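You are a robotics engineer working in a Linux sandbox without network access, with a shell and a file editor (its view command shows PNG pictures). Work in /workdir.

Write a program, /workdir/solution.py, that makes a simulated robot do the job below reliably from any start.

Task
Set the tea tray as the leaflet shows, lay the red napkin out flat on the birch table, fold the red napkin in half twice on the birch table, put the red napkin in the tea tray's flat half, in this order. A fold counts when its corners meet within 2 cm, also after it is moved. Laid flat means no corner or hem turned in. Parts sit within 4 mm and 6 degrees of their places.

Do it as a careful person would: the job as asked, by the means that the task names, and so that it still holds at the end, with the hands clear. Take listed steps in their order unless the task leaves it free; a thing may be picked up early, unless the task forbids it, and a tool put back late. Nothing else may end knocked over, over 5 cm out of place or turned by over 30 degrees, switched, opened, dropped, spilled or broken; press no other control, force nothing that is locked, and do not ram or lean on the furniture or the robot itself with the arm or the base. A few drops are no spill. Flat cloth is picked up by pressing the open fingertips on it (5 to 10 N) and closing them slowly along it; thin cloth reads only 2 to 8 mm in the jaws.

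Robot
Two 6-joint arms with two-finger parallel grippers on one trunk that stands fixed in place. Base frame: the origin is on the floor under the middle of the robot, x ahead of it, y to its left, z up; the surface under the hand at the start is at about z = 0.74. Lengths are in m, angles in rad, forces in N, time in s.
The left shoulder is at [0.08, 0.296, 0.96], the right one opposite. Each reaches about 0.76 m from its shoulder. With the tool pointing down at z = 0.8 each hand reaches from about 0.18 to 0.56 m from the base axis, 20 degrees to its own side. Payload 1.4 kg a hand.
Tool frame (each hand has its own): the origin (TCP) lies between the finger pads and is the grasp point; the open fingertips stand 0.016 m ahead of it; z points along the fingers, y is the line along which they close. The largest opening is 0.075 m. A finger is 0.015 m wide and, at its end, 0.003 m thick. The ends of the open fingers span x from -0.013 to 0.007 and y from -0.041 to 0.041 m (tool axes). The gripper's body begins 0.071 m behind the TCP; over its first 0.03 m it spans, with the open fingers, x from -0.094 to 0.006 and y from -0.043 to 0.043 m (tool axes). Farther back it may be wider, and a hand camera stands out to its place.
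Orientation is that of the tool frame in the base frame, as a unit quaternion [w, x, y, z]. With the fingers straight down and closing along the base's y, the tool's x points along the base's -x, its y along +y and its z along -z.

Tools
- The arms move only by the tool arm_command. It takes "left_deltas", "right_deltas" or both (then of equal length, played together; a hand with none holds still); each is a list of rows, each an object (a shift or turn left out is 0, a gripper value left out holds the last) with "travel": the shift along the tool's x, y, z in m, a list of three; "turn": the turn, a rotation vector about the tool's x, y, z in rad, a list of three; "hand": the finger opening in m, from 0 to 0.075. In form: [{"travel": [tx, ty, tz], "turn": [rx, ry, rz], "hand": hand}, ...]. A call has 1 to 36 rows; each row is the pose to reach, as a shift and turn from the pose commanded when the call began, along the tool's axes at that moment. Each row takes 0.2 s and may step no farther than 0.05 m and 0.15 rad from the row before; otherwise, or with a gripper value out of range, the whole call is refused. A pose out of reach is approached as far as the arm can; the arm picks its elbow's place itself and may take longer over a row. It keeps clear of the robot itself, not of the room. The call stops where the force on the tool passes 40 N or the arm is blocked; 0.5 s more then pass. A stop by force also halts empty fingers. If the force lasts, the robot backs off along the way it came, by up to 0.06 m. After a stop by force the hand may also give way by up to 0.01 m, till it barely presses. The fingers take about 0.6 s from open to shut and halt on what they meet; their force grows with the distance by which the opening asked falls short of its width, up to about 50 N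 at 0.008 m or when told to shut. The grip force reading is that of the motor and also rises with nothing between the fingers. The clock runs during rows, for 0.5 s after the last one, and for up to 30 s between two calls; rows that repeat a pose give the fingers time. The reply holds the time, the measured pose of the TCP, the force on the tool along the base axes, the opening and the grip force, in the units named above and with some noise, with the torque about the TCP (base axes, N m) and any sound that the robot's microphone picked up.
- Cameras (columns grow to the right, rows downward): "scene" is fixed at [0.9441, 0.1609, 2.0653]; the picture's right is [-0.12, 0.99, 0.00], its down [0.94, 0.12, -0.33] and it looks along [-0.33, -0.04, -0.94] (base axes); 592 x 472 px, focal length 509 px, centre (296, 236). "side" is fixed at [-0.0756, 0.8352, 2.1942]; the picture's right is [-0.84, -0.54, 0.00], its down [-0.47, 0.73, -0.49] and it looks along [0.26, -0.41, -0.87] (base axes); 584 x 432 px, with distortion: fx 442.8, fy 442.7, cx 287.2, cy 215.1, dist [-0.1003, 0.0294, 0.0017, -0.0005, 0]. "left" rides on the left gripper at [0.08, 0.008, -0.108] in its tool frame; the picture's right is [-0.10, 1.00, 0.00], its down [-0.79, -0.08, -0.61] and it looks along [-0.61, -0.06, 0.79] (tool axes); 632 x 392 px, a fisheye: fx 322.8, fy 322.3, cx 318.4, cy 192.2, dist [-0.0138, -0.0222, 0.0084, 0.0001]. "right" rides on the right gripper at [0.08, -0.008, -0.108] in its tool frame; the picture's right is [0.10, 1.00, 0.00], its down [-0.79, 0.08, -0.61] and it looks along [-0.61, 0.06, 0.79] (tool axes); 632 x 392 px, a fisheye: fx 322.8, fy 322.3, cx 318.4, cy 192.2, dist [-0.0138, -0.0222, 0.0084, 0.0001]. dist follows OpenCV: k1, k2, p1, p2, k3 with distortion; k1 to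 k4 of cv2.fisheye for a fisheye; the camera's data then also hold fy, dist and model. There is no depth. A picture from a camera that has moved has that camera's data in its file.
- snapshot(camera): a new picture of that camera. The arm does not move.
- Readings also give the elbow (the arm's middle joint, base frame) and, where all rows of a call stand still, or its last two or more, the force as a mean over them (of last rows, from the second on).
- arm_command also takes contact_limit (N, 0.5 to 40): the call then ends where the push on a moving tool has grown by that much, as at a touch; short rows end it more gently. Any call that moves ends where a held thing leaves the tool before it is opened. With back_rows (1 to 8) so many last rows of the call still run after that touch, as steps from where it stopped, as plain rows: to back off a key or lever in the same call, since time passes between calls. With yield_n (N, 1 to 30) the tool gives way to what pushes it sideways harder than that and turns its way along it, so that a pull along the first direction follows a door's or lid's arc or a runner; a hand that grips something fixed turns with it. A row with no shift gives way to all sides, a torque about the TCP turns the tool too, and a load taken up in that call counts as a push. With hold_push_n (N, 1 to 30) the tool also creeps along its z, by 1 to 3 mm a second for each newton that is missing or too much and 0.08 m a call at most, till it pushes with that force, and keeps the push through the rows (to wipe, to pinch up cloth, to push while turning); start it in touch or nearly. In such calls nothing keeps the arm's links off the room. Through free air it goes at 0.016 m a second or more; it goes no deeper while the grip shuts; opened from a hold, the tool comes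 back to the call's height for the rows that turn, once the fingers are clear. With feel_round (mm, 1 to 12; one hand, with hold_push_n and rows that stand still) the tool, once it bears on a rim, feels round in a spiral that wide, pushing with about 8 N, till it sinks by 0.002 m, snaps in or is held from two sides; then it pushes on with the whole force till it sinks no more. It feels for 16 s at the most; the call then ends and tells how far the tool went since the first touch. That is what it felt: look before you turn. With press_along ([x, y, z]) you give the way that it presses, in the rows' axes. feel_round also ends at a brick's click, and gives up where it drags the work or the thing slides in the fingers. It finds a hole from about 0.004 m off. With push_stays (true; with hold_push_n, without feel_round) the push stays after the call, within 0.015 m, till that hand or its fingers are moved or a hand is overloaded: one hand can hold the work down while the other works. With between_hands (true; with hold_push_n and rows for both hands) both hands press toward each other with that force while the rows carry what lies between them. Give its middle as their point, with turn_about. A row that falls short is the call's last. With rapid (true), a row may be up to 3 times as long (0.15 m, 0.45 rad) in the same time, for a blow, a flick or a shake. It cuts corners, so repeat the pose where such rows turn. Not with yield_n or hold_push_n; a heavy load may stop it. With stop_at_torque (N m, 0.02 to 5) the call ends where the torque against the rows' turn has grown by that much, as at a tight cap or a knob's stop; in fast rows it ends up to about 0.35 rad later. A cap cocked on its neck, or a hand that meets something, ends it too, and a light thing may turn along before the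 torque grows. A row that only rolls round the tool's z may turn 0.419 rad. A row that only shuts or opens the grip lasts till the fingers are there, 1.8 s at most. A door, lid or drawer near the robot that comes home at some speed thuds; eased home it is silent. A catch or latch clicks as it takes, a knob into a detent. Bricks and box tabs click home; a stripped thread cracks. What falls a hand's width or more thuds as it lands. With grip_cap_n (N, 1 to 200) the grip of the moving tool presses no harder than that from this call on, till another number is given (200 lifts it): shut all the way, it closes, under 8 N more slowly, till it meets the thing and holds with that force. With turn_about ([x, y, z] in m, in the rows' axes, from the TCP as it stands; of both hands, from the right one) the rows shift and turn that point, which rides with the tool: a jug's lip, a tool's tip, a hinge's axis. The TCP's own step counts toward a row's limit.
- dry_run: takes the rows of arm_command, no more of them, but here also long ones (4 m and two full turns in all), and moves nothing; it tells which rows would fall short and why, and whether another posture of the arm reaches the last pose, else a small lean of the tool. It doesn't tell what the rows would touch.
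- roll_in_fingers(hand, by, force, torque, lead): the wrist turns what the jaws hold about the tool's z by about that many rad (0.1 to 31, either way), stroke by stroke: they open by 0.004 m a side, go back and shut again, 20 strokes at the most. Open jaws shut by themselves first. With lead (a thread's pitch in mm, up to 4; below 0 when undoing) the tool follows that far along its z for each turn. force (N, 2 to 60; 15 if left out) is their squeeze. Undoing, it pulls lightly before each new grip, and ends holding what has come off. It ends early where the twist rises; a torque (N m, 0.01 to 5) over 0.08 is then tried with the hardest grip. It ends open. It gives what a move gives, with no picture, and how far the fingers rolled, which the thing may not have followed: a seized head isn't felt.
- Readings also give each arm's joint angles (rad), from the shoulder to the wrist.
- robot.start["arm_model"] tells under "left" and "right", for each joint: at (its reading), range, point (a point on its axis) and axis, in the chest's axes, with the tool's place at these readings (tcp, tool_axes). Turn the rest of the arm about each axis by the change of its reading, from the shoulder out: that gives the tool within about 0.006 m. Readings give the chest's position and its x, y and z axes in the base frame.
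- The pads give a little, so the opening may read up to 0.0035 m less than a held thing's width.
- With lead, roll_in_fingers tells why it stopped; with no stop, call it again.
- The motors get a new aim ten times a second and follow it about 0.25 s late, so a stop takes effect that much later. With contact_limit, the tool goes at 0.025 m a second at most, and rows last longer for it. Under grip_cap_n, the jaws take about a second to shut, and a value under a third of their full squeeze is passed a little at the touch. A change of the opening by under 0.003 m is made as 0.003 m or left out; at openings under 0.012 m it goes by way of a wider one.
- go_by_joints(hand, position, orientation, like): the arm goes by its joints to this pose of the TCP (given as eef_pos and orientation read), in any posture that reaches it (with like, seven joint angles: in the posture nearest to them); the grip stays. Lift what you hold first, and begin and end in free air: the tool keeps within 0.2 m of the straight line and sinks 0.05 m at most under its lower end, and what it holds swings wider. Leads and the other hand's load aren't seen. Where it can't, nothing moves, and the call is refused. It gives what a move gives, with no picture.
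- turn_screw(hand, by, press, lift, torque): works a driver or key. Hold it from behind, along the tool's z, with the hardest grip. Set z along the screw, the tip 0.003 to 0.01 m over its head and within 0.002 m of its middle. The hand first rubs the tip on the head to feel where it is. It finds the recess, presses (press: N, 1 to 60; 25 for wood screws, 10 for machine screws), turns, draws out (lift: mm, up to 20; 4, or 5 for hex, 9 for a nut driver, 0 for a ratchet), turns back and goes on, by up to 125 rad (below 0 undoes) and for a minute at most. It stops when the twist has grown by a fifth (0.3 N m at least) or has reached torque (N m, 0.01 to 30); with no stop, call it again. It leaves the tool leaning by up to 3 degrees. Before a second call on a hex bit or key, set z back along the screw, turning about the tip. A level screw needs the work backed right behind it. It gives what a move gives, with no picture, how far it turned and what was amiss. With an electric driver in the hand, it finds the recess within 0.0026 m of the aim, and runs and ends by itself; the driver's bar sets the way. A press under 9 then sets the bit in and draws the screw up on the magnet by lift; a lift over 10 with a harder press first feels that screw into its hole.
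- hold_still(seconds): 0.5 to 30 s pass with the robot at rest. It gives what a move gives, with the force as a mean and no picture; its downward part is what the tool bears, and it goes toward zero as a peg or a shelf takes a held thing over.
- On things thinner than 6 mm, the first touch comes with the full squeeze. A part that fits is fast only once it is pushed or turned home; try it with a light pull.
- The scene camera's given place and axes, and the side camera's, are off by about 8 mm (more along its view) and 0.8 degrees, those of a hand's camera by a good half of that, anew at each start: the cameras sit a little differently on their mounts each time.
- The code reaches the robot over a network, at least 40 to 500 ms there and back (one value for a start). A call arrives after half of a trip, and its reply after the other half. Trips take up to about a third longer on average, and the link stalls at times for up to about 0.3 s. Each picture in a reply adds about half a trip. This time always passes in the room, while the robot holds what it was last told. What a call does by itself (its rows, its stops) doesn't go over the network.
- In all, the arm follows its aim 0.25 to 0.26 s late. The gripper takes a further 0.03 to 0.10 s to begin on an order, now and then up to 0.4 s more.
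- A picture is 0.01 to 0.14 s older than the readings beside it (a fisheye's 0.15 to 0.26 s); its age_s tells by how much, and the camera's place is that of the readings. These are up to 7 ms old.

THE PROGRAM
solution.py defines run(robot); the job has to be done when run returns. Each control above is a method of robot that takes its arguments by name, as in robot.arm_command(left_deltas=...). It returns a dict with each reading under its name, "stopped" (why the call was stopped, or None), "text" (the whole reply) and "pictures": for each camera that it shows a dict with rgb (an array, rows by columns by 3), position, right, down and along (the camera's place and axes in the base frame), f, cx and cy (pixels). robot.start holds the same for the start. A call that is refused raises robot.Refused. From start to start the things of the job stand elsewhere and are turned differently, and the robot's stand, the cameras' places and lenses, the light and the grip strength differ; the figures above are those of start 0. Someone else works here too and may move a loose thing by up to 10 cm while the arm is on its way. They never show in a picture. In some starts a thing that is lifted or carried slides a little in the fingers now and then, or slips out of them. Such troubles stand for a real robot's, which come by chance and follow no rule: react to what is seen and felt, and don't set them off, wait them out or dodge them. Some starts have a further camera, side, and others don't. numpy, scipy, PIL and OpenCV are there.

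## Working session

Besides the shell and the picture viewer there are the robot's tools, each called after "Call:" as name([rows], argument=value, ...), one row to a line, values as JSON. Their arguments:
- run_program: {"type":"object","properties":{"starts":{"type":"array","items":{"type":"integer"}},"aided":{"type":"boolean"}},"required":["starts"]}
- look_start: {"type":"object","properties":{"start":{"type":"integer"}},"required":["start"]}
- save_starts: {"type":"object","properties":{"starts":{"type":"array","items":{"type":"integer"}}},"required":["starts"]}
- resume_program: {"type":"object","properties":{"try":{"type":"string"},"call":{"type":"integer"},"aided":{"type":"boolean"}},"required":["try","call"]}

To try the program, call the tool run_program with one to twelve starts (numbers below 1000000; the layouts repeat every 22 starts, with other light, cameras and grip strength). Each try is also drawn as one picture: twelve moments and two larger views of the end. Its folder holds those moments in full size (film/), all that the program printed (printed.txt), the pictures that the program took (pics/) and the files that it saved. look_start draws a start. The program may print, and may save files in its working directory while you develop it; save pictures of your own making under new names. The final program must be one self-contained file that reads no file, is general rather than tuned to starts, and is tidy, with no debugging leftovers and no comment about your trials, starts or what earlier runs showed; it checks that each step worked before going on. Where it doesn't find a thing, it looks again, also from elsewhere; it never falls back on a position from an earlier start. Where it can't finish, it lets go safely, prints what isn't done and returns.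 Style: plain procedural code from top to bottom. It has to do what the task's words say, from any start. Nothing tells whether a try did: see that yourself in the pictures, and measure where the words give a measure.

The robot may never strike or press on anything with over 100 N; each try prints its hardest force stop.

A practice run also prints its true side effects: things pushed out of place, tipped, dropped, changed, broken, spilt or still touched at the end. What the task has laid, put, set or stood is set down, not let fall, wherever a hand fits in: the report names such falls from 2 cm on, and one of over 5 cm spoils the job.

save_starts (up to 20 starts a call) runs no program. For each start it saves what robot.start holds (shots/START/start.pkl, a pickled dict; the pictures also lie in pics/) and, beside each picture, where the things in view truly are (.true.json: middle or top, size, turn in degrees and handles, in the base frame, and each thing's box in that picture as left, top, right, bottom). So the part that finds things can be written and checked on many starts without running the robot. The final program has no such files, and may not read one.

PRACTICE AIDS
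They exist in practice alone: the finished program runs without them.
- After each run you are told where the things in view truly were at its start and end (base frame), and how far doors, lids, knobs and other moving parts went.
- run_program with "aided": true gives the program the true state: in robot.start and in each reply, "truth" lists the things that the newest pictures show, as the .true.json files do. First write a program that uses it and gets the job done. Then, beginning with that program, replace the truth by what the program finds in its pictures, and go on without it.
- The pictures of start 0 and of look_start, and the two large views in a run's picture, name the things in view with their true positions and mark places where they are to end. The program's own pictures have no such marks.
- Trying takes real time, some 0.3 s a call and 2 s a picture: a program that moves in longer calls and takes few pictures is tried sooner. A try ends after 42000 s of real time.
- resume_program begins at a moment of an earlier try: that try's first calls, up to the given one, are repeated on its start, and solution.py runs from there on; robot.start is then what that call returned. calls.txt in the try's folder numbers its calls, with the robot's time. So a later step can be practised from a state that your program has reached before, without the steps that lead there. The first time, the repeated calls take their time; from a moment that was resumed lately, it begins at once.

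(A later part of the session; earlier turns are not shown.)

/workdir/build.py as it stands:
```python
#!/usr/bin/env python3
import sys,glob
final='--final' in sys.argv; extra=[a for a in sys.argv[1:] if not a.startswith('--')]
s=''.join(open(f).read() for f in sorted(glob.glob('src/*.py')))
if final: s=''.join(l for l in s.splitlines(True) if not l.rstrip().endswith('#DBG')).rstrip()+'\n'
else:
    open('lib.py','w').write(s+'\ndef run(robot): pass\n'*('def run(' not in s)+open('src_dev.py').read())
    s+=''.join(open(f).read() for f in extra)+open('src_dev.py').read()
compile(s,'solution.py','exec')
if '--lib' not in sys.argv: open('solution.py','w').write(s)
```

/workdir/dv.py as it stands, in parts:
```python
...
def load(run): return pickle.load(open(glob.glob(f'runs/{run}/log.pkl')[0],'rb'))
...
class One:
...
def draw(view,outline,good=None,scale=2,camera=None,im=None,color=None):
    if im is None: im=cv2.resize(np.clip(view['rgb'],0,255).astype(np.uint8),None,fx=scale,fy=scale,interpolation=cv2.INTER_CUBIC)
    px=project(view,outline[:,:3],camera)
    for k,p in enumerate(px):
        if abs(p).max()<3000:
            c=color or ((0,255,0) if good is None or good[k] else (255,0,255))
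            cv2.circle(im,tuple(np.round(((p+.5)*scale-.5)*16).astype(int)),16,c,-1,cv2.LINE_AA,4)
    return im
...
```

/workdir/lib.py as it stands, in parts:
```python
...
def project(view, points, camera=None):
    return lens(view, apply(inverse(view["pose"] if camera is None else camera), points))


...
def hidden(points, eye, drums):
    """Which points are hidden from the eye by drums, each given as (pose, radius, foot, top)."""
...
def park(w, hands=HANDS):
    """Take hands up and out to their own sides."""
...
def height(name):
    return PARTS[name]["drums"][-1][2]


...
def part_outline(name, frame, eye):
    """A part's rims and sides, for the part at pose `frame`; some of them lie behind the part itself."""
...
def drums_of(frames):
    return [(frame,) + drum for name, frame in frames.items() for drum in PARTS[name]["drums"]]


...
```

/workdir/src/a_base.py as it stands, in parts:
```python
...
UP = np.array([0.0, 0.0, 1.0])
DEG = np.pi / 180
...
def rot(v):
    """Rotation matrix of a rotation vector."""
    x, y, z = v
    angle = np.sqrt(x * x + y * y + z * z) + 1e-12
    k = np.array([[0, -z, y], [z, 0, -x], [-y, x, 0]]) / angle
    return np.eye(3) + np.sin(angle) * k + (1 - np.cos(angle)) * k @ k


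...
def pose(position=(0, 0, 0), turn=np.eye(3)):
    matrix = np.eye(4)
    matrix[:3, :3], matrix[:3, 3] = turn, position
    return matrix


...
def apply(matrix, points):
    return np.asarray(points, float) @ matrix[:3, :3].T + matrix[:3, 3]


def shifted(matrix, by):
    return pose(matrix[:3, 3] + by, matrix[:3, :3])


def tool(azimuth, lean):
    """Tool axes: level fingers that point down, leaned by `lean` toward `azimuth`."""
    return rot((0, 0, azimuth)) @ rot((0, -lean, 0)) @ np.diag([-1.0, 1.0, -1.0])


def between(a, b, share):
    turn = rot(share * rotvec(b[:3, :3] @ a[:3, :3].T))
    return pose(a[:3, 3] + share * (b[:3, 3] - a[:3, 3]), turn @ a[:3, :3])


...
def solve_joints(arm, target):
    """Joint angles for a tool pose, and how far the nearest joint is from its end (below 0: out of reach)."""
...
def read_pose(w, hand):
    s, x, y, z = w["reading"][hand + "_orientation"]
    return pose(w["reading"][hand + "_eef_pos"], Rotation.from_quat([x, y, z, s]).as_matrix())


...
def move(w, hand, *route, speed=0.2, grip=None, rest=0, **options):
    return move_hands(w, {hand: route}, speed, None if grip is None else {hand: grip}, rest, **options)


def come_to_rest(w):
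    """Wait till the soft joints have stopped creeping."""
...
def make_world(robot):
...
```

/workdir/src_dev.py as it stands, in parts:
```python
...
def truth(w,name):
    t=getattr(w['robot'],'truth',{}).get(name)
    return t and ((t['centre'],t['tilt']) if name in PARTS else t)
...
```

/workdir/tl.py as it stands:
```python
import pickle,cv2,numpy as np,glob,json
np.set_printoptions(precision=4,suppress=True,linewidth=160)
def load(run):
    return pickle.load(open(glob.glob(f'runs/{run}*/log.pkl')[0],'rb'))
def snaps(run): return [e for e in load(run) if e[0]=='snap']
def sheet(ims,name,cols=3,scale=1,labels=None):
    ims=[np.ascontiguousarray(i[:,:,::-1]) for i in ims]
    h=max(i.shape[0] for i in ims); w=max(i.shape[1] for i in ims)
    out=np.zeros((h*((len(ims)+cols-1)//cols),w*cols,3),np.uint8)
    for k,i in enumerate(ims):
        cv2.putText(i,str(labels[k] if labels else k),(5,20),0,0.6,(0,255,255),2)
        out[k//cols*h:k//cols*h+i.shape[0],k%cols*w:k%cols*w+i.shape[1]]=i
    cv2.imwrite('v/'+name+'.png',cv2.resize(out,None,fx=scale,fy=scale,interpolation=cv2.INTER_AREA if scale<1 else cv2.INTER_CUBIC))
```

```bash
cd /workdir && cat > t20.py <<'EOF'
from dv import *
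import sys
def track(run,hand='left'):
    log=load(run)
    class R: start=log[0][2]
    w=make_world(R); arm=w['arms'][hand]; C=read_pose(w,hand); out=[]
    for i,(m,kw,r) in enumerate(log[1:],1):
        if m=='snapshot': continue
        w['reading']=r; C0=C
        if hand+'_deltas' in kw:
            d=kw[hand+'_deltas'][-1]; C=C@pose(d['travel'],rot(d['turn']))
        if r.get('stopped') or 'out of reach' in r['text']:
            P=read_pose(w,hand)
            if 'as far along' in (r.get('stopped') or ''):
                u=C[:3,3]-C0[:3,3]; C=between(C0,C,np.clip((P[:3,3]-C0[:3,3])@u/(u@u),0,1))
            else: C=P
        out.append((i,m,solve_joints(arm,C)[0],solve_joints(arm,read_pose(w,hand))[0],C[:3,3]-read_pose(w,hand)[:3,3],r[hand+'_ft_force'],len(kw.get(hand+'_deltas',[])),r.get('stopped')))
    return out
if __name__=='__main__':
  o=track(sys.argv[1]); pc=pq=None
  for k,(i,m,qc,q,e,f,n,st) in enumerate(o):
    if k+1<len(o) and o[k+1][1]=='hold_still':
        if m!='hold_still': rows=n; q1=q
        continue
    if i>=int(sys.argv[2]) and i<=int(sys.argv[3]): print(i,rows,'dcmd',np.round((qc-pc)*1000).astype(int),'dq',np.round((q-pq)*1000).astype(int),'creep',np.round((q-q1)*1000).astype(int)[1:4],'lag',np.round((qc-q)*1000).astype(int),np.round(e*1000,1),f)
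    pc,pq=qc,q
EOF
python3 t20.py 012_start1 50 78; grep -n "look" runs/012_start1/dbg.txt | sed -n '/look 3[5-9]/p' | cut -c1-22 | tr '\n' ' '; python3 t20.py 012_start1 360 395
```

```text
50 1 dcmd [0 0 0 0 0 0] dq [-1  1  0 -8  2  0] creep [  3  -1 -11] lag [ 1  1  4 -5  6 -1] [-0.7  0.6 -0.9] [-0.3, 0.8, 1.4]
53 3 dcmd [  0 -49 -14  61   1   2] dq [ -1 -40 -18  62   2   1] creep [ 0 -3  8] lag [ 2 -9  8 -7  5  0] [-0.7  0.   1.5] [1.0, -0.4, -5.7]
57 15 dcmd [ -420   745 -1417   643     1     1] dq [ -417   738 -1415   637    -2    -7] creep [ 1 -6 11] lag [-1 -1  6 -1  8  8] [-1.6  1.1 -1.6] [-13.5, -2.8, -0.1]
61 4 dcmd [ -4  27  30 -37   6   4] dq [ -4  19  42 -28   4   4] creep [-1  3 -5] lag [ -1   7  -5 -10   9   8] [ 2.1  2.3 -1. ] [-0.9, -0.1, 2.1]
65 1 dcmd [ -2  10  11 -36   2  -1] dq [ -3  20  -7 -20   1   3] creep [-1  4 -3] lag [  0  -4  12 -26  10   4] [2.5 2.  1. ] [2.7, 0.5, 0.5]
69 1 dcmd [  1  -3  16 -21  -2  -4] dq [  0  -3  25 -32   5  -1] creep [-1  5 -8] lag [  1  -4   3 -16   3   0] [3.  1.  3.2] [7.9, 2.9, -0.1]
72 1 dcmd [ 1  2 -5  6 -5 -4] dq [ 4  1 -1  1  2  1] creep [0 0 0] lag [ -2  -3  -1 -11  -4  -5] [2.7 1.4 3.4] [3.5, 0.7, -2.2]
76 1 dcmd [ 1  3  2 -5 -6 -5] dq [ 0  0  3 -7 -3 -1] creep [  1 -10   2] lag [-1  0 -2 -9 -8 -9] [2.4 0.6 1.8] [-6.4, -1.9, -0.9]
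17:  look 35 [  0.91 2 461:  look 351 [  0.8  465:  look 355 [ 0.73  470:  look 363 [ 0.73  475:  look 367 [  0.79 482:  look 371 [  0.82 489:  look 375 [  0.8  495:  look 379 [  0.82 502:  look 383 [  0.75 508:  look 386 [  0.8  515:  look 393 [  0.74 523:  look 397 [ 0.79  362 3 dcmd [ -1 -33 -23  58  -2  -6] dq [  0 -32 -14  42  -1  -3] creep [-1 -2  5] lag [  2 -18  35 -33   0  16] [-2.1 -2.3 -1. ] [2.9, 0.6, -4.2]
366 12 dcmd [   36   426 -1074   653    -1    -1] dq [   42   479 -1181   701    -7    -6] creep [ 1 -5 17] lag [ -4 -71 141 -82   6  21] [-7.8 -0.  -2.8] [-12.6, -3.0, -3.1]
370 4 dcmd [  2   4  64 -48   8  15] dq [  2 -18 122 -67   6  11] creep [ -5   8 -10] lag [ -4 -50  84 -63   8  26] [-2.   1.8  2. ] [12.1, 4.0, 0.0]
374 1 dcmd [  1  10 -20  -4   7   4] dq [ -1  16 -50   3   3   7] creep [ 1 -3  3] lag [ -2 -55 113 -70  12  23] [-6.2  0.4 -3.1] [-11.3, -3.1, -2.8]
378 3 dcmd [  1  -1  45 -28   2  -3] dq [  0  -6  67 -31   3  -1] creep [ 3 -8  0] lag [ -1 -51  91 -67  11  20] [-2.7  0.7  0.7] [-4.2, -0.8, -2.8]
382 1 dcmd [  0   7 -20   4  -2  -4] dq [  0   6 -34   6  -1  -2] creep [ 0 -1  3] lag [ -1 -50 106 -69   9  18] [-5.5 -0.  -3.6] [-10.1, -2.9, -2.4]
385 1 dcmd [  1   1  26 -15   1  -1] dq [  2   0  38 -10   2   1] creep [0 0 0] lag [ -2 -48  93 -73   8  16] [-1.9  1.2 -0.9] [9.9, 2.3, 4.4]
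388 7 dcmd [   0   28  122 -174    1   -2] dq [   2   13  148 -192    9   -1] creep [ 1 -2  1] lag [ -4 -33  67 -55   1  15] [-2.1  0.7 -1.1] [-3.9, -1.0, 0.3]
389 7 dcmd [0 0 0 0 0 0] dq [-1  1 -3  0  0 -1] creep [ 2 -5  1] lag [ -3 -33  70 -56   1  16] [-2.7  0.3 -1.6] [-10.9, -2.3, -0.9]
392 4 dcmd [  1 -31 -73 104   0   1] dq [  0 -10 -95 105   2   2] creep [ 0 -7  7] lag [ -3 -54  92 -58  -1  14] [-5.2 -0.8  1.8] [-1.4, -0.5, -2.7]
```

```bash
cd /workdir && cat > exp/s1.py <<'EOF'
def run(robot):
    w=make_world(robot); h='left'; park(w,['right'])
    for tag,P in (('mid',pose((0.55,0.43,0.885),tool(15*DEG,20*DEG))),('far',pose((0.66,0.46,0.885),tool(15*DEG,38*DEG)))):
        for speed,opt in ((0.04,{}),(0.015,{}),(0.006,{}),(0.003,{})):
            move(w,h,shifted(P,(-0.08,-0.03,0.03)),shifted(P,UP*0.03),speed=0.12); come_to_rest(w)
            E=[np.round((read_pose(w,h)[:3,3]-w['commanded'][h][:3,3])*1000,1).tolist()]
            for dz,dx in ((0.02,0),(0.014,0),(0.008,0),(0.004,0.002),(0.0,0.0),(-0.01,0)):
                move(w,h,shifted(P,(dx,0,dz)),speed=speed,**opt); come_to_rest(w)
                E.append(np.round((read_pose(w,h)[:3,3]-w['commanded'][h][:3,3])*1000,1).tolist())
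            print(tag,speed,' '.join(f'{e[0]:5.1f},{e[2]:4.1f}' for e in E),' y',[e[1] for e in E[::2]])
EOF
./build.py exp/s1.py
```

```text
(no output)
```

Call:
run_program(starts=[1,6,7])

```text
start 1: the program ran to its end; ended at 238 s after 143 calls; force stops 0; side effects: none; picture: runs/013_start1/film.png
truly, at the start (base frame, m): wooden tea tray middle [0.597, 0.328, 0.751], turned -90.0 degrees; tea cup middle [0.407, 0.533, 0.784], turned 14.0 degrees; mint tea tin middle [0.441, 0.246, 0.778], turned -9.0 degrees; sugar pot middle [0.429, 0.168, 0.77], turned 73.0 degrees; tea infuser middle [0.415, 0.41, 0.775], turned -90.0 degrees; cup lid middle [0.415, 0.32, 0.763], turned -90.0 degrees; sugar pot lid middle [0.392, 0.089, 0.757], turned -18.0 degrees; red napkin middle [0.475, -0.276, 0.756], its own corners [[0.496, -0.175, 0.761], [0.502, -0.27, 0.741], [0.552, -0.415, 0.761], [0.412, -0.248, 0.741]], 36% lying open; birch table top [0.73, 0.12, 0.74], turned -90.0 degrees; tea tray's flat half top [0.598, 0.251, 0.745], turned -90.0 degrees; drying board middle [0.415, 0.29, 0.744], turned -90.0 degrees
truly, at the end (base frame, m): wooden tea tray middle [0.597, 0.328, 0.751], turned -90.0 degrees; tea cup middle [0.407, 0.533, 0.784], turned 14.0 degrees; mint tea tin middle [0.441, 0.246, 0.778], turned -9.0 degrees; sugar pot middle [0.429, 0.168, 0.77], turned 73.0 degrees; tea infuser middle [0.415, 0.41, 0.775], turned -90.0 degrees; cup lid middle [0.415, 0.32, 0.763], turned -90.0 degrees; sugar pot lid middle [0.392, 0.089, 0.757], turned -18.0 degrees; red napkin middle [0.475, -0.276, 0.756], its own corners [[0.496, -0.175, 0.761], [0.502, -0.27, 0.741], [0.552, -0.415, 0.761], [0.412, -0.248, 0.741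]], 36% lying open; birch table top [0.73, 0.12, 0.74], turned -90.0 degrees; tea tray's flat half top [0.598, 0.251, 0.745], turned -90.0 degrees; moisture meter middle [0.35, -0.667, 0.91], turned 90.0 degrees; copper watering jug middle [0.138, -0.731, 0.962], turned -70.0 degrees; tea tray leaflet middle [0.851, 0.257, 0.873], turned -92.0 degrees; drying board middle [0.415, 0.29, 0.744], turned -90.0 degrees; soaking bowl middle [-0.07, -0.68, 0.928], turned 90.0 degrees; seed jar lid middle [0.01, -0.85, 0.984], turned 90.0 degrees

start 6: the program ran to its end; ended at 235 s after 145 calls; force stops 0; side effects: none; picture: runs/013_start6/film.png
truly, at the start (base frame, m): wooden tea tray middle [0.61, 0.33, 0.751], turned -90.0 degrees; tea cup middle [0.418, 0.569, 0.784], turned 83.0 degrees; mint tea tin middle [0.469, 0.303, 0.775], turned 174.0 degrees; sugar pot middle [0.415, 0.204, 0.77], turned -90.0 degrees; tea infuser middle [0.383, 0.462, 0.775], turned -169.0 degrees; cup lid middle [0.362, 0.288, 0.76], turned -29.0 degrees; sugar pot lid middle [0.367, 0.085, 0.754], turned -91.0 degrees; red napkin middle [0.483, -0.254, 0.759], its own corners [[0.546, -0.15, 0.754], [0.512, -0.265, 0.741], [0.498, -0.401, 0.766], [0.389, -0.182, 0.741]], 32% lying open; birch table top [0.73, 0.17, 0.74], turned -90.0 degrees; tea tray's flat half top [0.61, 0.254, 0.745], turned -90.0 degrees; drying board middle [0.415, 0.34, 0.744], turned -90.0 degrees
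truly, at the end (base frame, m): wooden tea tray middle [0.61, 0.33, 0.751], turned -90.0 degrees; tea cup middle [0.418, 0.569, 0.784], turned 83.0 degrees; mint tea tin middle [0.469, 0.303, 0.775], turned 174.0 degrees; sugar pot middle [0.415, 0.204, 0.77], turned -90.0 degrees; tea infuser middle [0.383, 0.462, 0.775], turned -169.0 degrees; cup lid middle [0.362, 0.288, 0.76], turned -29.0 degrees; sugar pot lid middle [0.367, 0.085, 0.754], turned -91.0 degrees; red napkin middle [0.483, -0.254, 0.759], its own corners [[0.546, -0.15, 0.754], [0.512, -0.265, 0.741], [0.498, -0.401, 0.766], [0.389, -0.182, 0.741]], 32% lying open; birch table top [0.73, 0.17, 0.74], turned -90.0 degrees; tea tray's flat half top [0.61, 0.254, 0.745], turned -90.0 degrees; moisture meter middle [0.35, -0.617, 0.91], turned 90.0 degrees; copper watering jug middle [0.138, -0.681, 0.962], turned -70.0 degrees; tea tray leaflet middle [0.863, 0.262, 0.873], turned -82.0 degrees; drying board middle [0.415, 0.34, 0.744], turned -90.0 degrees; soaking bowl middle [-0.07, -0.63, 0.928], turned 90.0 degrees; seed jar middle [0.01, -0.8, 0.944], turned 90.0 degrees

start 7: the program ran to its end; ended at 265 s after 147 calls; force stops 0; side effects: none; picture: runs/013_start7/film.png
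truly, at the start (base frame, m): wooden tea tray middle [0.664, 0.275, 0.751], turned -96.0 degrees; tea cup middle [0.444, 0.467, 0.784], turned -176.0 degrees; mint tea tin middle [0.41, 0.175, 0.775], turned -36.0 degrees; sugar pot middle [0.465, 0.104, 0.77], turned -90.0 degrees; tea infuser middle [0.406, 0.366, 0.771], turned 122.0 degrees; cup lid middle [0.468, 0.256, 0.763], turned -102.0 degrees; sugar pot lid middle [0.448, -0.021, 0.754], turned 94.0 degrees; red napkin middle [0.521, -0.326, 0.76], its own corners [[0.564, -0.221, 0.749], [0.545, -0.319, 0.741], [0.541, -0.467, 0.778], [0.465, -0.267, 0.741]], 32% lying open; birch table top [0.78, 0.07, 0.74], turned -90.0 degrees; tea tray's flat half top [0.656, 0.199, 0.745], turned -96.0 degrees; drying board middle [0.465, 0.24, 0.744], turned -90.0 degrees
truly, at the end (base frame, m): wooden tea tray middle [0.664, 0.275, 0.751], turned -96.0 degrees; tea cup middle [0.444, 0.467, 0.784], turned -176.0 degrees; mint tea tin middle [0.41, 0.175, 0.775], turned -36.0 degrees; sugar pot middle [0.465, 0.104, 0.77], turned -90.0 degrees; tea infuser middle [0.406, 0.366, 0.771], turned 122.0 degrees; cup lid middle [0.468, 0.256, 0.763], turned -102.0 degrees; sugar pot lid middle [0.448, -0.021, 0.754], turned 94.0 degrees; red napkin middle [0.521, -0.326, 0.76], its own corners [[0.564, -0.221, 0.749], [0.545, -0.319, 0.741], [0.541, -0.467, 0.778], [0.465, -0.267, 0.741]], 32% lying open; birch table top [0.78, 0.07, 0.74], turned -90.0 degrees; tea tray's flat half top [0.656, 0.199, 0.745], turned -96.0 degrees; moisture meter middle [0.4, -0.717, 0.91], turned 90.0 degrees; copper watering jug middle [0.188, -0.781, 0.962], turned -70.0 degrees; drying board middle [0.465, 0.24, 0.744],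 turned -90.0 degrees; soaking bowl middle [-0.02, -0.73, 0.928], turned 90.0 degrees; tea tray leaflet middle [0.91, 0.17, 0.873], turned -90.0 degrees
```

```bash
cd /workdir && cat runs/013_*/dbg.txt | cut -c1-160
```

```text
mid 0.04   1.9, 1.3  -1.5, 0.9  -2.7,-2.0  -2.0,-0.7  -1.7, 2.2  -2.1,-1.1  -0.3, 2.8  y [-1.0, -1.4, -1.0, -1.1]
mid 0.015   1.7, 1.9  -1.5, 2.0  -2.6,-0.8  -2.1,-0.2  -1.2, 2.8  -2.0,-1.3  -3.2,-2.5  y [-0.7, -0.8, -1.1, -1.7]
mid 0.006   2.1, 2.8  -1.1, 0.7  -1.6,-1.2  -1.1, 0.6  -1.8, 1.4  -0.6, 0.5  -3.2,-2.3  y [0.2, -1.0, -1.3, -1.3]
mid 0.003   1.5, 2.9  -1.0, 1.3  -1.6, 0.0  -1.7,-0.1  -1.2, 1.4  -2.7,-3.2  -1.9,-0.4  y [-0.1, -0.3, -0.7, -0.7]
far 0.04   1.2, 3.7   1.5, 0.3  -2.4,-4.1  -2.5,-4.5  -2.3, 1.0  -2.9,-3.7  -3.0,-5.3  y [1.1, 0.6, 0.7, -0.6]
far 0.015   0.5, 3.7  -3.3,-5.0  -3.3,-4.4  -2.9,-5.4  -0.6, 3.5  -3.3,-4.5  -2.3,-3.6  y [-0.9, -0.7, 0.3, -0.1]
far 0.006   1.6, 2.4  -2.9,-4.7  -2.4,-5.0  -3.3,-4.3  -2.5, 2.2  -2.4,-4.5  -3.1,-4.1  y [-0.8, -0.8, -0.5, 0.3]
far 0.003   0.7, 1.9  -2.4,-2.9  -2.6,-4.6  -3.5,-3.7  -1.5,-1.1  -2.6,-4.1  -2.7,-4.1  y [1.3, -0.9, 0.0, 0.2]
mid 0.04   2.2, 0.6  -0.9, 0.3  -0.8,-0.1  -1.4,-0.1  -1.7, 1.9  -2.0,-1.4  -0.8, 0.5  y [-0.7, -1.3, -1.8, -1.5]
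mid 0.015   2.6, 2.0  -1.2, 0.5  -1.3,-1.2  -1.7,-0.5  -2.1, 2.4  -1.8,-0.8  -2.2,-0.3  y [-0.2, -1.8, -1.3, -1.4]
mid 0.006   1.9, 2.9  -1.5, 1.1  -1.8, 0.8  -1.6, 0.0  -1.8, 2.3  -1.8,-1.4  -2.9,-1.9  y [-0.9, -0.5, -0.8, -1.1]
mid 0.003   1.9, 1.8  -2.3,-0.2  -1.5, 0.2  -2.2, 0.3  -2.4, 2.6  -2.2,-0.1  -1.9, 1.0  y [-0.6, -1.4, -0.8, -1.4]
far 0.04   0.9, 3.9  -2.6,-4.0  -2.5,-4.7  -2.5,-4.3  -2.4, 1.7  -3.2,-4.9  -2.1,-3.2  y [-0.8, -1.5, -0.9, -1.0]
far 0.015   0.2, 3.3  -2.8,-4.9  -2.4,-3.4  -2.6,-4.0  -2.4, 2.3  -2.7,-4.6  -3.4,-4.8  y [0.7, -1.3, -0.9, -1.4]
far 0.006   0.2, 2.9  -3.0,-4.9  -2.5,-4.6  -3.5,-4.8  -1.3, 2.8  -2.4,-4.7  -3.6,-3.8  y [0.9, -0.6, -0.2, -0.8]
far 0.003   0.4, 2.3  -3.2,-4.4  -3.1,-4.1  -2.6,-3.3  -1.9, 2.7  -2.7,-3.9  -3.3,-4.6  y [-1.0, -1.2, -0.5, -0.5]
mid 0.04   3.0, 1.8  -0.9,-1.7  -1.0,-2.7  -0.7,-1.3  -0.9, 1.1  -0.7,-2.7  -1.0,-2.0  y [-1.9, -2.0, -1.0, -1.7]
mid 0.015   1.0, 1.3  -1.7,-0.2  -3.0,-1.7  -2.0, 0.3  -2.2, 2.3  -2.7,-1.3  -3.0,-1.6  y [-1.1, -1.9, -2.0, -0.6]
mid 0.006   0.9, 1.6  -1.5, 1.6  -2.0, 0.6  -1.8, 1.0  -2.3, 1.8  -2.3,-2.1  -2.0, 0.0  y [-1.6, -1.6, -1.7, -1.1]
mid 0.003  -0.2, 2.0  -2.1, 1.5  -2.6,-0.5  -2.8,-1.0  -2.7, 2.4  -2.2,-1.3  -3.1,-1.8  y [-1.2, -2.0, -1.1, -1.0]
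far 0.04  -0.6, 2.6  -3.2,-5.2  -2.5,-4.4  -2.8,-4.8  -2.2, 1.5  -3.2,-4.9  -3.5,-3.8  y [0.4, -1.0, -0.3, -1.8]
far 0.015   1.2, 3.8  -2.2,-4.1  -3.2,-3.8  -3.9,-4.7  -1.8, 3.0  -2.9,-5.0  -3.1,-5.2  y [-1.4, -0.5, 0.0, 0.3]
far 0.006   0.5, 3.1  -3.6,-5.3  -3.5,-4.4  -2.9,-3.8  -2.7, 2.1  -3.0,-4.4  -2.9,-2.8  y [0.3, -0.7, -0.6, 0.9]
far 0.003   0.4, 4.9  -2.7,-3.9  -3.8,-5.8  -2.4,-1.6   0.2, 2.7  -3.5,-5.6  -2.7,-2.0  y [-1.6, -0.7, -0.2, -0.9]
```

```bash
cd /workdir; cat >> dv.py <<'EOF'
import io,contextlib
def quiet(f,*a,**k):
    o=io.StringIO()
    with contextlib.redirect_stdout(o): r=f(*a,**k)
    return r,o.getvalue()
_L={}
def state(run,c):
    if run not in _L: _L[run]=load(run),pickle.load(open(f'runs/{run}/states.pkl','rb'))
    log,S=_L[run]; w=pickle.loads(S[c]); j=max(k for k in range(c) if 'left_eef_pos' in log[k][2]); w['reading']=log[j][2]; w['robot']=One(log[c][2])
    w['robot'].truth={t['name']:t for t in log[c][2].get('truth') or []}
    return w
def calls(run):
    if run not in _L: _L[run]=load(run),pickle.load(open(f'runs/{run}/states.pkl','rb'))
    return sorted(_L[run][1])
def overlay(w,v,name,frame=None,size=200,scale=2):
    f=w['parts'][name] if frame is None else frame
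    o=part_outline(name,f,v['pose'][:3,3]); o=o[~hidden(o[:,:3],v['pose'][:3,3],drums_of({name:f}))]
    vv=dict(v,rgb=255*(v['rgb']/255)**.7); im=draw(vv,o,scale=scale,color=(255,0,255))
    c=project(v,apply(f,UP*height(name)/2))
    return cv2.getRectSubPix(im,(int(size*scale),int(size*scale)),tuple(float(a) for a in c*scale))
EOF
./build.py --lib; cat > t22.py <<'EOF'
from dv import *
ims=[];L=[]
for run,k in (('012_start1',(0,2,7,8)),('012_start6',(0,1)),('012_start7',(0,3))):
    cs=[c for c in calls(run) if state(run,c)['held'].get('left',[0])[0]=='sugar pot lid']
    for c in [cs[i] for i in k]:
        w=state(run,c); v,_=quiet(look,w,'left'); quiet(see_held,w,v)
        ims.append(overlay(w,v,'sugar pot lid',size=160,scale=2.8)); L.append(f'{run[4:]} {c} t{truth(w,"sugar pot lid")[1]}')
sheet(ims,'a',4,1,L)
EOF
python3 t22.py && echo ok
```

```text
ok
```

```bash
cd /workdir && ls && wc -l src/*.py && cat src/a_base.py
```

```text
ba.py
ba2.py
ba3.py
ba4.py
ba5.py
build.py
cams.pkl
corr.pkl
dv.py
exp
fing.py
ims.pkl
kin.py
lib.py
o1.txt
o2.txt
old_d_parts.py
pics
runs
shots
solution.py
src
src_dev.py
start0
t1.py
t10.py
t11.py
t12.py
t13.py
t14.py
t15.py
t16.py
t17.py
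t18.py
t19.py
t2.py
t20.py
t21.py
t22.py
t3.py
t4.py
t5.py
t6.py
t7.py
t8.py
t9.py
tl.py
v
vis.py
  264 src/a_base.py
  272 src/b_vision.py
  250 src/c_room.py
  496 src/d_parts.py
 1282 total
"""Set the tea tray, lay the napkin flat, fold it twice and put it in the tray.

Poses are 4 x 4 matrices in the base frame; lengths are in metres and angles in radians.
The dict `w` holds all that the program knows about the robot and the room.
"""
import cv2
import numpy as np
from scipy.optimize import least_squares
from scipy.spatial.transform import Rotation

HANDS = ("left", "right")
JOINTS = [0, 1, 3, 4, 5, 6]            # the readings list a seventh joint, which is rigid
TABLE_Z = 0.74
OPEN = 0.075
TIP = 0.016                            # the fingertips stand this far ahead of the TCP
UP = np.array([0.0, 0.0, 1.0])
DEG = np.pi / 180


# ---------------------------------------------------------------- geometry

def unit(v):
    v = np.asarray(v, float)
    return v / np.maximum(np.linalg.norm(v, axis=-1, keepdims=True), 1e-12)


def rot(v):
    """Rotation matrix of a rotation vector."""
    x, y, z = v
    angle = np.sqrt(x * x + y * y + z * z) + 1e-12
    k = np.array([[0, -z, y], [z, 0, -x], [-y, x, 0]]) / angle
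    return np.eye(3) + np.sin(angle) * k + (1 - np.cos(angle)) * k @ k


def rotvec(matrix):
    return Rotation.from_matrix(matrix).as_rotvec()


def pose(position=(0, 0, 0), turn=np.eye(3)):
    matrix = np.eye(4)
    matrix[:3, :3], matrix[:3, 3] = turn, position
    return matrix


def small_motion(x):
    return pose(x[:3], rot(x[3:6]))


def on_table(place):
    """Pose of a thing that lies on the table at (x, y, yaw)."""
    return pose((place[0], place[1], TABLE_Z), rot((0, 0, place[2])))


def inverse(matrix):
    return pose(-matrix[:3, :3].T @ matrix[:3, 3], matrix[:3, :3].T)


def apply(matrix, points):
    return np.asarray(points, float) @ matrix[:3, :3].T + matrix[:3, 3]


def shifted(matrix, by):
    return pose(matrix[:3, 3] + by, matrix[:3, :3])


def tool(azimuth, lean):
    """Tool axes: level fingers that point down, leaned by `lean` toward `azimuth`."""
    return rot((0, 0, azimuth)) @ rot((0, -lean, 0)) @ np.diag([-1.0, 1.0, -1.0])


def between(a, b, share):
    turn = rot(share * rotvec(b[:3, :3] @ a[:3, :3].T))
    return pose(a[:3, 3] + share * (b[:3, 3] - a[:3, 3]), turn @ a[:3, :3])


def apart(a, b):
    """Distance and angle between two poses."""
    return np.linalg.norm(a[:3, 3] - b[:3, 3]), np.linalg.norm(rotvec(a[:3, :3] @ b[:3, :3].T))


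# ---------------------------------------------------------------- the arms' kinematics

def forward(arm, q):
    """Tool pose and the joints' places for joint angles q."""
    turn, shift, places = np.eye(3), np.zeros(3), []
    for point, axis, angle in zip(arm["points"], arm["axes"], q - arm["at"]):
        places.append(turn @ point + shift)
        step = rot(turn @ axis * angle)
        turn, shift = step @ turn, step @ (shift - places[-1]) + places[-1]
    return pose(shift, turn) @ arm["tool"], np.array(places)


def make_arm(start, hand):
    """Link lengths and joint directions, from the model that the robot gives of itself."""
    model, chest = start["arm_model"][hand], np.array(start["chest position"])
    arm = {"points": np.array(model["point"])[JOINTS] + chest, "axes": unit(np.array(model["axis"])[JOINTS]),
           "at": np.array(model["at"])[JOINTS], "range": np.array(model["range"])[JOINTS],
           "tool": pose(model["tcp"] + chest, Rotation.from_matrix(np.transpose(model["tool_axes"])).as_matrix())}
    square = np.array([0, 0, np.pi / 2, 0, np.pi / 2, 0])
    tip, places = forward(arm, square)
    axes = [rotvec(forward(arm, square + step)[0][:3, :3] @ tip[:3, :3].T) for step in np.eye(6)]
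    wrist = np.array([places[4, 0], places[0, 1], places[5, 2]])
    fore = places[3] - places[2]
    arm.update(base=places[0], shoulder=places[1] - places[0], upper=places[2, 2] - places[1, 2],
               fore=np.hypot(fore[0], fore[2]), crank=np.arctan2(fore[2], fore[0]), link=wrist[0] - places[3, 0],
               wrist=apply(inverse(tip), wrist), signs=np.sign([axes[0][2], axes[4][2], axes[5][0]]))
    return arm


def solve_joints(arm, target):
    """Joint angles for a tool pose, and how far the nearest joint is from its end (below 0: out of reach)."""
    wrist = apply(target, arm["wrist"]) - arm["base"]
    swing = np.arctan2(wrist[1], wrist[0])
    back = rot((0, 0, -swing))
    axes, wrist = back @ target[:3, :3], back @ wrist
    pitch, yaw = np.arctan2(-axes[2, 2], axes[0, 2]), np.arcsin(np.clip(axes[1, 2], -1, 1))
    axes = rot((0, 0, -yaw)) @ rot((0, -pitch, 0)) @ axes
    out, _, high = wrist - arm["shoulder"] - arm["link"] * np.array([np.cos(pitch), 0, -np.sin(pitch)])
    cosine = (out ** 2 + high ** 2 - arm["upper"] ** 2 - arm["fore"] ** 2) / (2 * arm["upper"] * arm["fore"])
    bend = np.arccos(np.clip(cosine, -1, 1))
    lift = np.arctan2(out, high) - np.arctan2(arm["fore"] * np.sin(bend), arm["upper"] + arm["fore"] * np.cos(bend))
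    elbow = bend + arm["crank"]
    q = np.array([arm["signs"][0] * swing, lift, elbow, pitch - lift - elbow + np.pi / 2,
                  np.pi / 2 + arm["signs"][1] * yaw, arm["signs"][2] * np.arctan2(axes[2, 1], axes[1, 1])])
    stretch = (1 - cosine) * 2 - 0.04
    return q, min(np.min(q - arm["range"][:, 0]), np.min(arm["range"][:, 1] - q), stretch)


# Per arm: joint offsets (6), sag of the three lifting joints (3), the base's seat (6), the camera's seat (6).
ARM_SIGMA = np.r_[[0.05] * 6, [0.04] * 3, [0.006] * 3, [0.012] * 3, 0.0035, 0.0035, 0.006, [0.006] * 3]


def correction(arm, errors, q):
    """The motion that takes the tool from where it is read to where it is."""
    read, places = forward(arm, q)
    levers = np.linalg.norm(apply(read, (-0.04, 0, -0.15))[:2] - places[1:4, :2], axis=1) - (0.3, 0.3, 0.06)
    offsets = errors[:6] + np.r_[0, errors[6:9] * levers * 3, 0, 0]
    seat = pose(arm["base"]) @ small_motion(errors[9:15]) @ pose(-arm["base"])
    return seat @ forward(arm, q + offsets)[0] @ inverse(read)


def best_correction(w, hand, q):
    """The same, with what the hand's last picture added."""
    return w["local"][hand] @ correction(w["arms"][hand], w["errors"][hand], q)


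def as_read(w, hand, target):
    """The pose that the arm will read when its tool truly is at `target`."""
    read = target
    for _ in range(3):
        read = inverse(best_correction(w, hand, solve_joints(w["arms"][hand], read)[0])) @ target
    return read


def joint_room(w, hand, target):
    return solve_joints(w["arms"][hand], as_read(w, hand, target))[1]


def joints_now(w, hand):
    return np.array(w["reading"][hand + "_joint angles"])[JOINTS]


def read_pose(w, hand):
    s, x, y, z = w["reading"][hand + "_orientation"]
    return pose(w["reading"][hand + "_eef_pos"], Rotation.from_quat([x, y, z, s]).as_matrix())


def hand_pose(w, hand):
    return best_correction(w, hand, joints_now(w, hand)) @ read_pose(w, hand)


def opening(w, hand):
    return w["reading"][hand + "_width"]


# ---------------------------------------------------------------- moving

def play(w, paths, grips=None, **options):
    """Run rows of tool poses, one list per hand; `grips` holds an opening, or one per row. True if all ran."""
    count = max(len(path) for path in paths.values())
    for first in range(0, count, 36):
        rows = {}
        for hand, path in paths.items():
            rows[hand + "_deltas"] = []
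            origin = inverse(w["commanded"][hand])
            for index in range(first, min(first + 36, count)):
                w["commanded"][hand] = as_read(w, hand, path[min(index, len(path) - 1)])
                step = origin @ w["commanded"][hand]
                row = {"travel": step[:3, 3].tolist(), "turn": rotvec(step[:3, :3]).tolist()}
                if grips and hand in grips:
                    row["hand"] = float(np.clip(np.broadcast_to(grips[hand], count)[index], 0, OPEN))
                rows[hand + "_deltas"].append(row)
        w["reading"] = w["robot"].arm_command(**rows, **options)
        cut_short = bool(w["reading"]["stopped"]) or "out of reach" in w["reading"]["text"]
        if cut_short or "hold_push_n" in options:
            for hand in paths:
                w["commanded"][hand] = read_pose(w, hand)
        if cut_short:
            return False
    return True


def aim(w, hand):
    """Where the tool has been told to be."""
    commanded = w["commanded"][hand]
    return best_correction(w, hand, solve_joints(w["arms"][hand], commanded)[0]) @ commanded


def rows_along(routes, speed):
    """Rows that lead each hand through its list of poses, in step, with a soft start and end."""
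    legs = [max(max(apart(a, b)[0] / speed, apart(a, b)[1] / min(0.6, 5 * speed)) for a, b in pairs) + 1e-6
            for pairs in zip(*[zip(route, route[1:]) for route in routes.values()])]
    marks = np.r_[0, np.cumsum(legs)]
    count = int(np.ceil(marks[-1] / 0.2))
    pace = np.r_[0.5, np.ones(count - 1), 0.5] if count > 1 else np.ones(1)
    steps = np.interp(np.cumsum(pace) / pace.sum() * marks[-1], marks, np.arange(len(marks)))
    legs = np.minimum(steps.astype(int), len(legs) - 1)
    return {hand: [between(route[leg], route[leg + 1], step - leg) for step, leg in zip(steps, legs)]
            for hand, route in routes.items()}


def move_hands(w, routes, speed=0.2, grips=None, rest=0, **options):
    """Move one or both hands through their lists of poses."""
    paths = rows_along({hand: [aim(w, hand)] + list(route) for hand, route in routes.items()}, speed)
    return play(w, {hand: path + path[-1:] * rest for hand, path in paths.items()}, grips, **options)


def move(w, hand, *route, speed=0.2, grip=None, rest=0, **options):
    return move_hands(w, {hand: route}, speed, None if grip is None else {hand: grip}, rest, **options)


def come_to_rest(w):
    """Wait till the soft joints have stopped creeping."""
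    for _ in range(5):
        before = [read_pose(w, hand) for hand in HANDS]
        w["reading"] = w["robot"].hold_still(seconds=0.5)
        if max(apart(a, read_pose(w, hand))[0] for a, hand in zip(before, HANDS)) < 0.0003:
            break


def step_to(w, targets, speed=0.04, **options):
    """A short move from where the hands have truly got to, which takes up what friction has left; then a rest."""
    for hand in targets:
        w["commanded"][hand] = read_pose(w, hand)
    done = move_hands(w, {hand: [target] for hand, target in targets.items()}, speed, **options)
    come_to_rest(w)
    print("    step", {h: np.round((hand_pose(w, h)[:3, 3] - t[:3, 3]) * 1000, 1).tolist() for h, t in targets.items()})  #DBG
    return done


def set_grip(w, hand, width, rows=2, **options):
    return play(w, {hand: [aim(w, hand)] * rows}, {hand: width}, **options)


def make_world(robot):
    w = {"robot": robot, "reading": robot.start, "arms": {hand: make_arm(robot.start, hand) for hand in HANDS},
         "errors": {hand: np.zeros(len(ARM_SIGMA)) for hand in HANDS},
         "local": {hand: np.eye(4) for hand in HANDS}, "parts": {}, "set": [], "held": {},
         "fixed": [name for name in robot.start["pictures"] if name not in HANDS]}
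    w["errors"].update({name: np.zeros(6) for name in w["fixed"]})
    w["commanded"] = {hand: read_pose(w, hand) for hand in HANDS}
    w["mounts"] = {hand: inverse(read_pose(w, hand)) @ stated_pose(robot.start["pictures"][hand]) for hand in HANDS}
    return w
```

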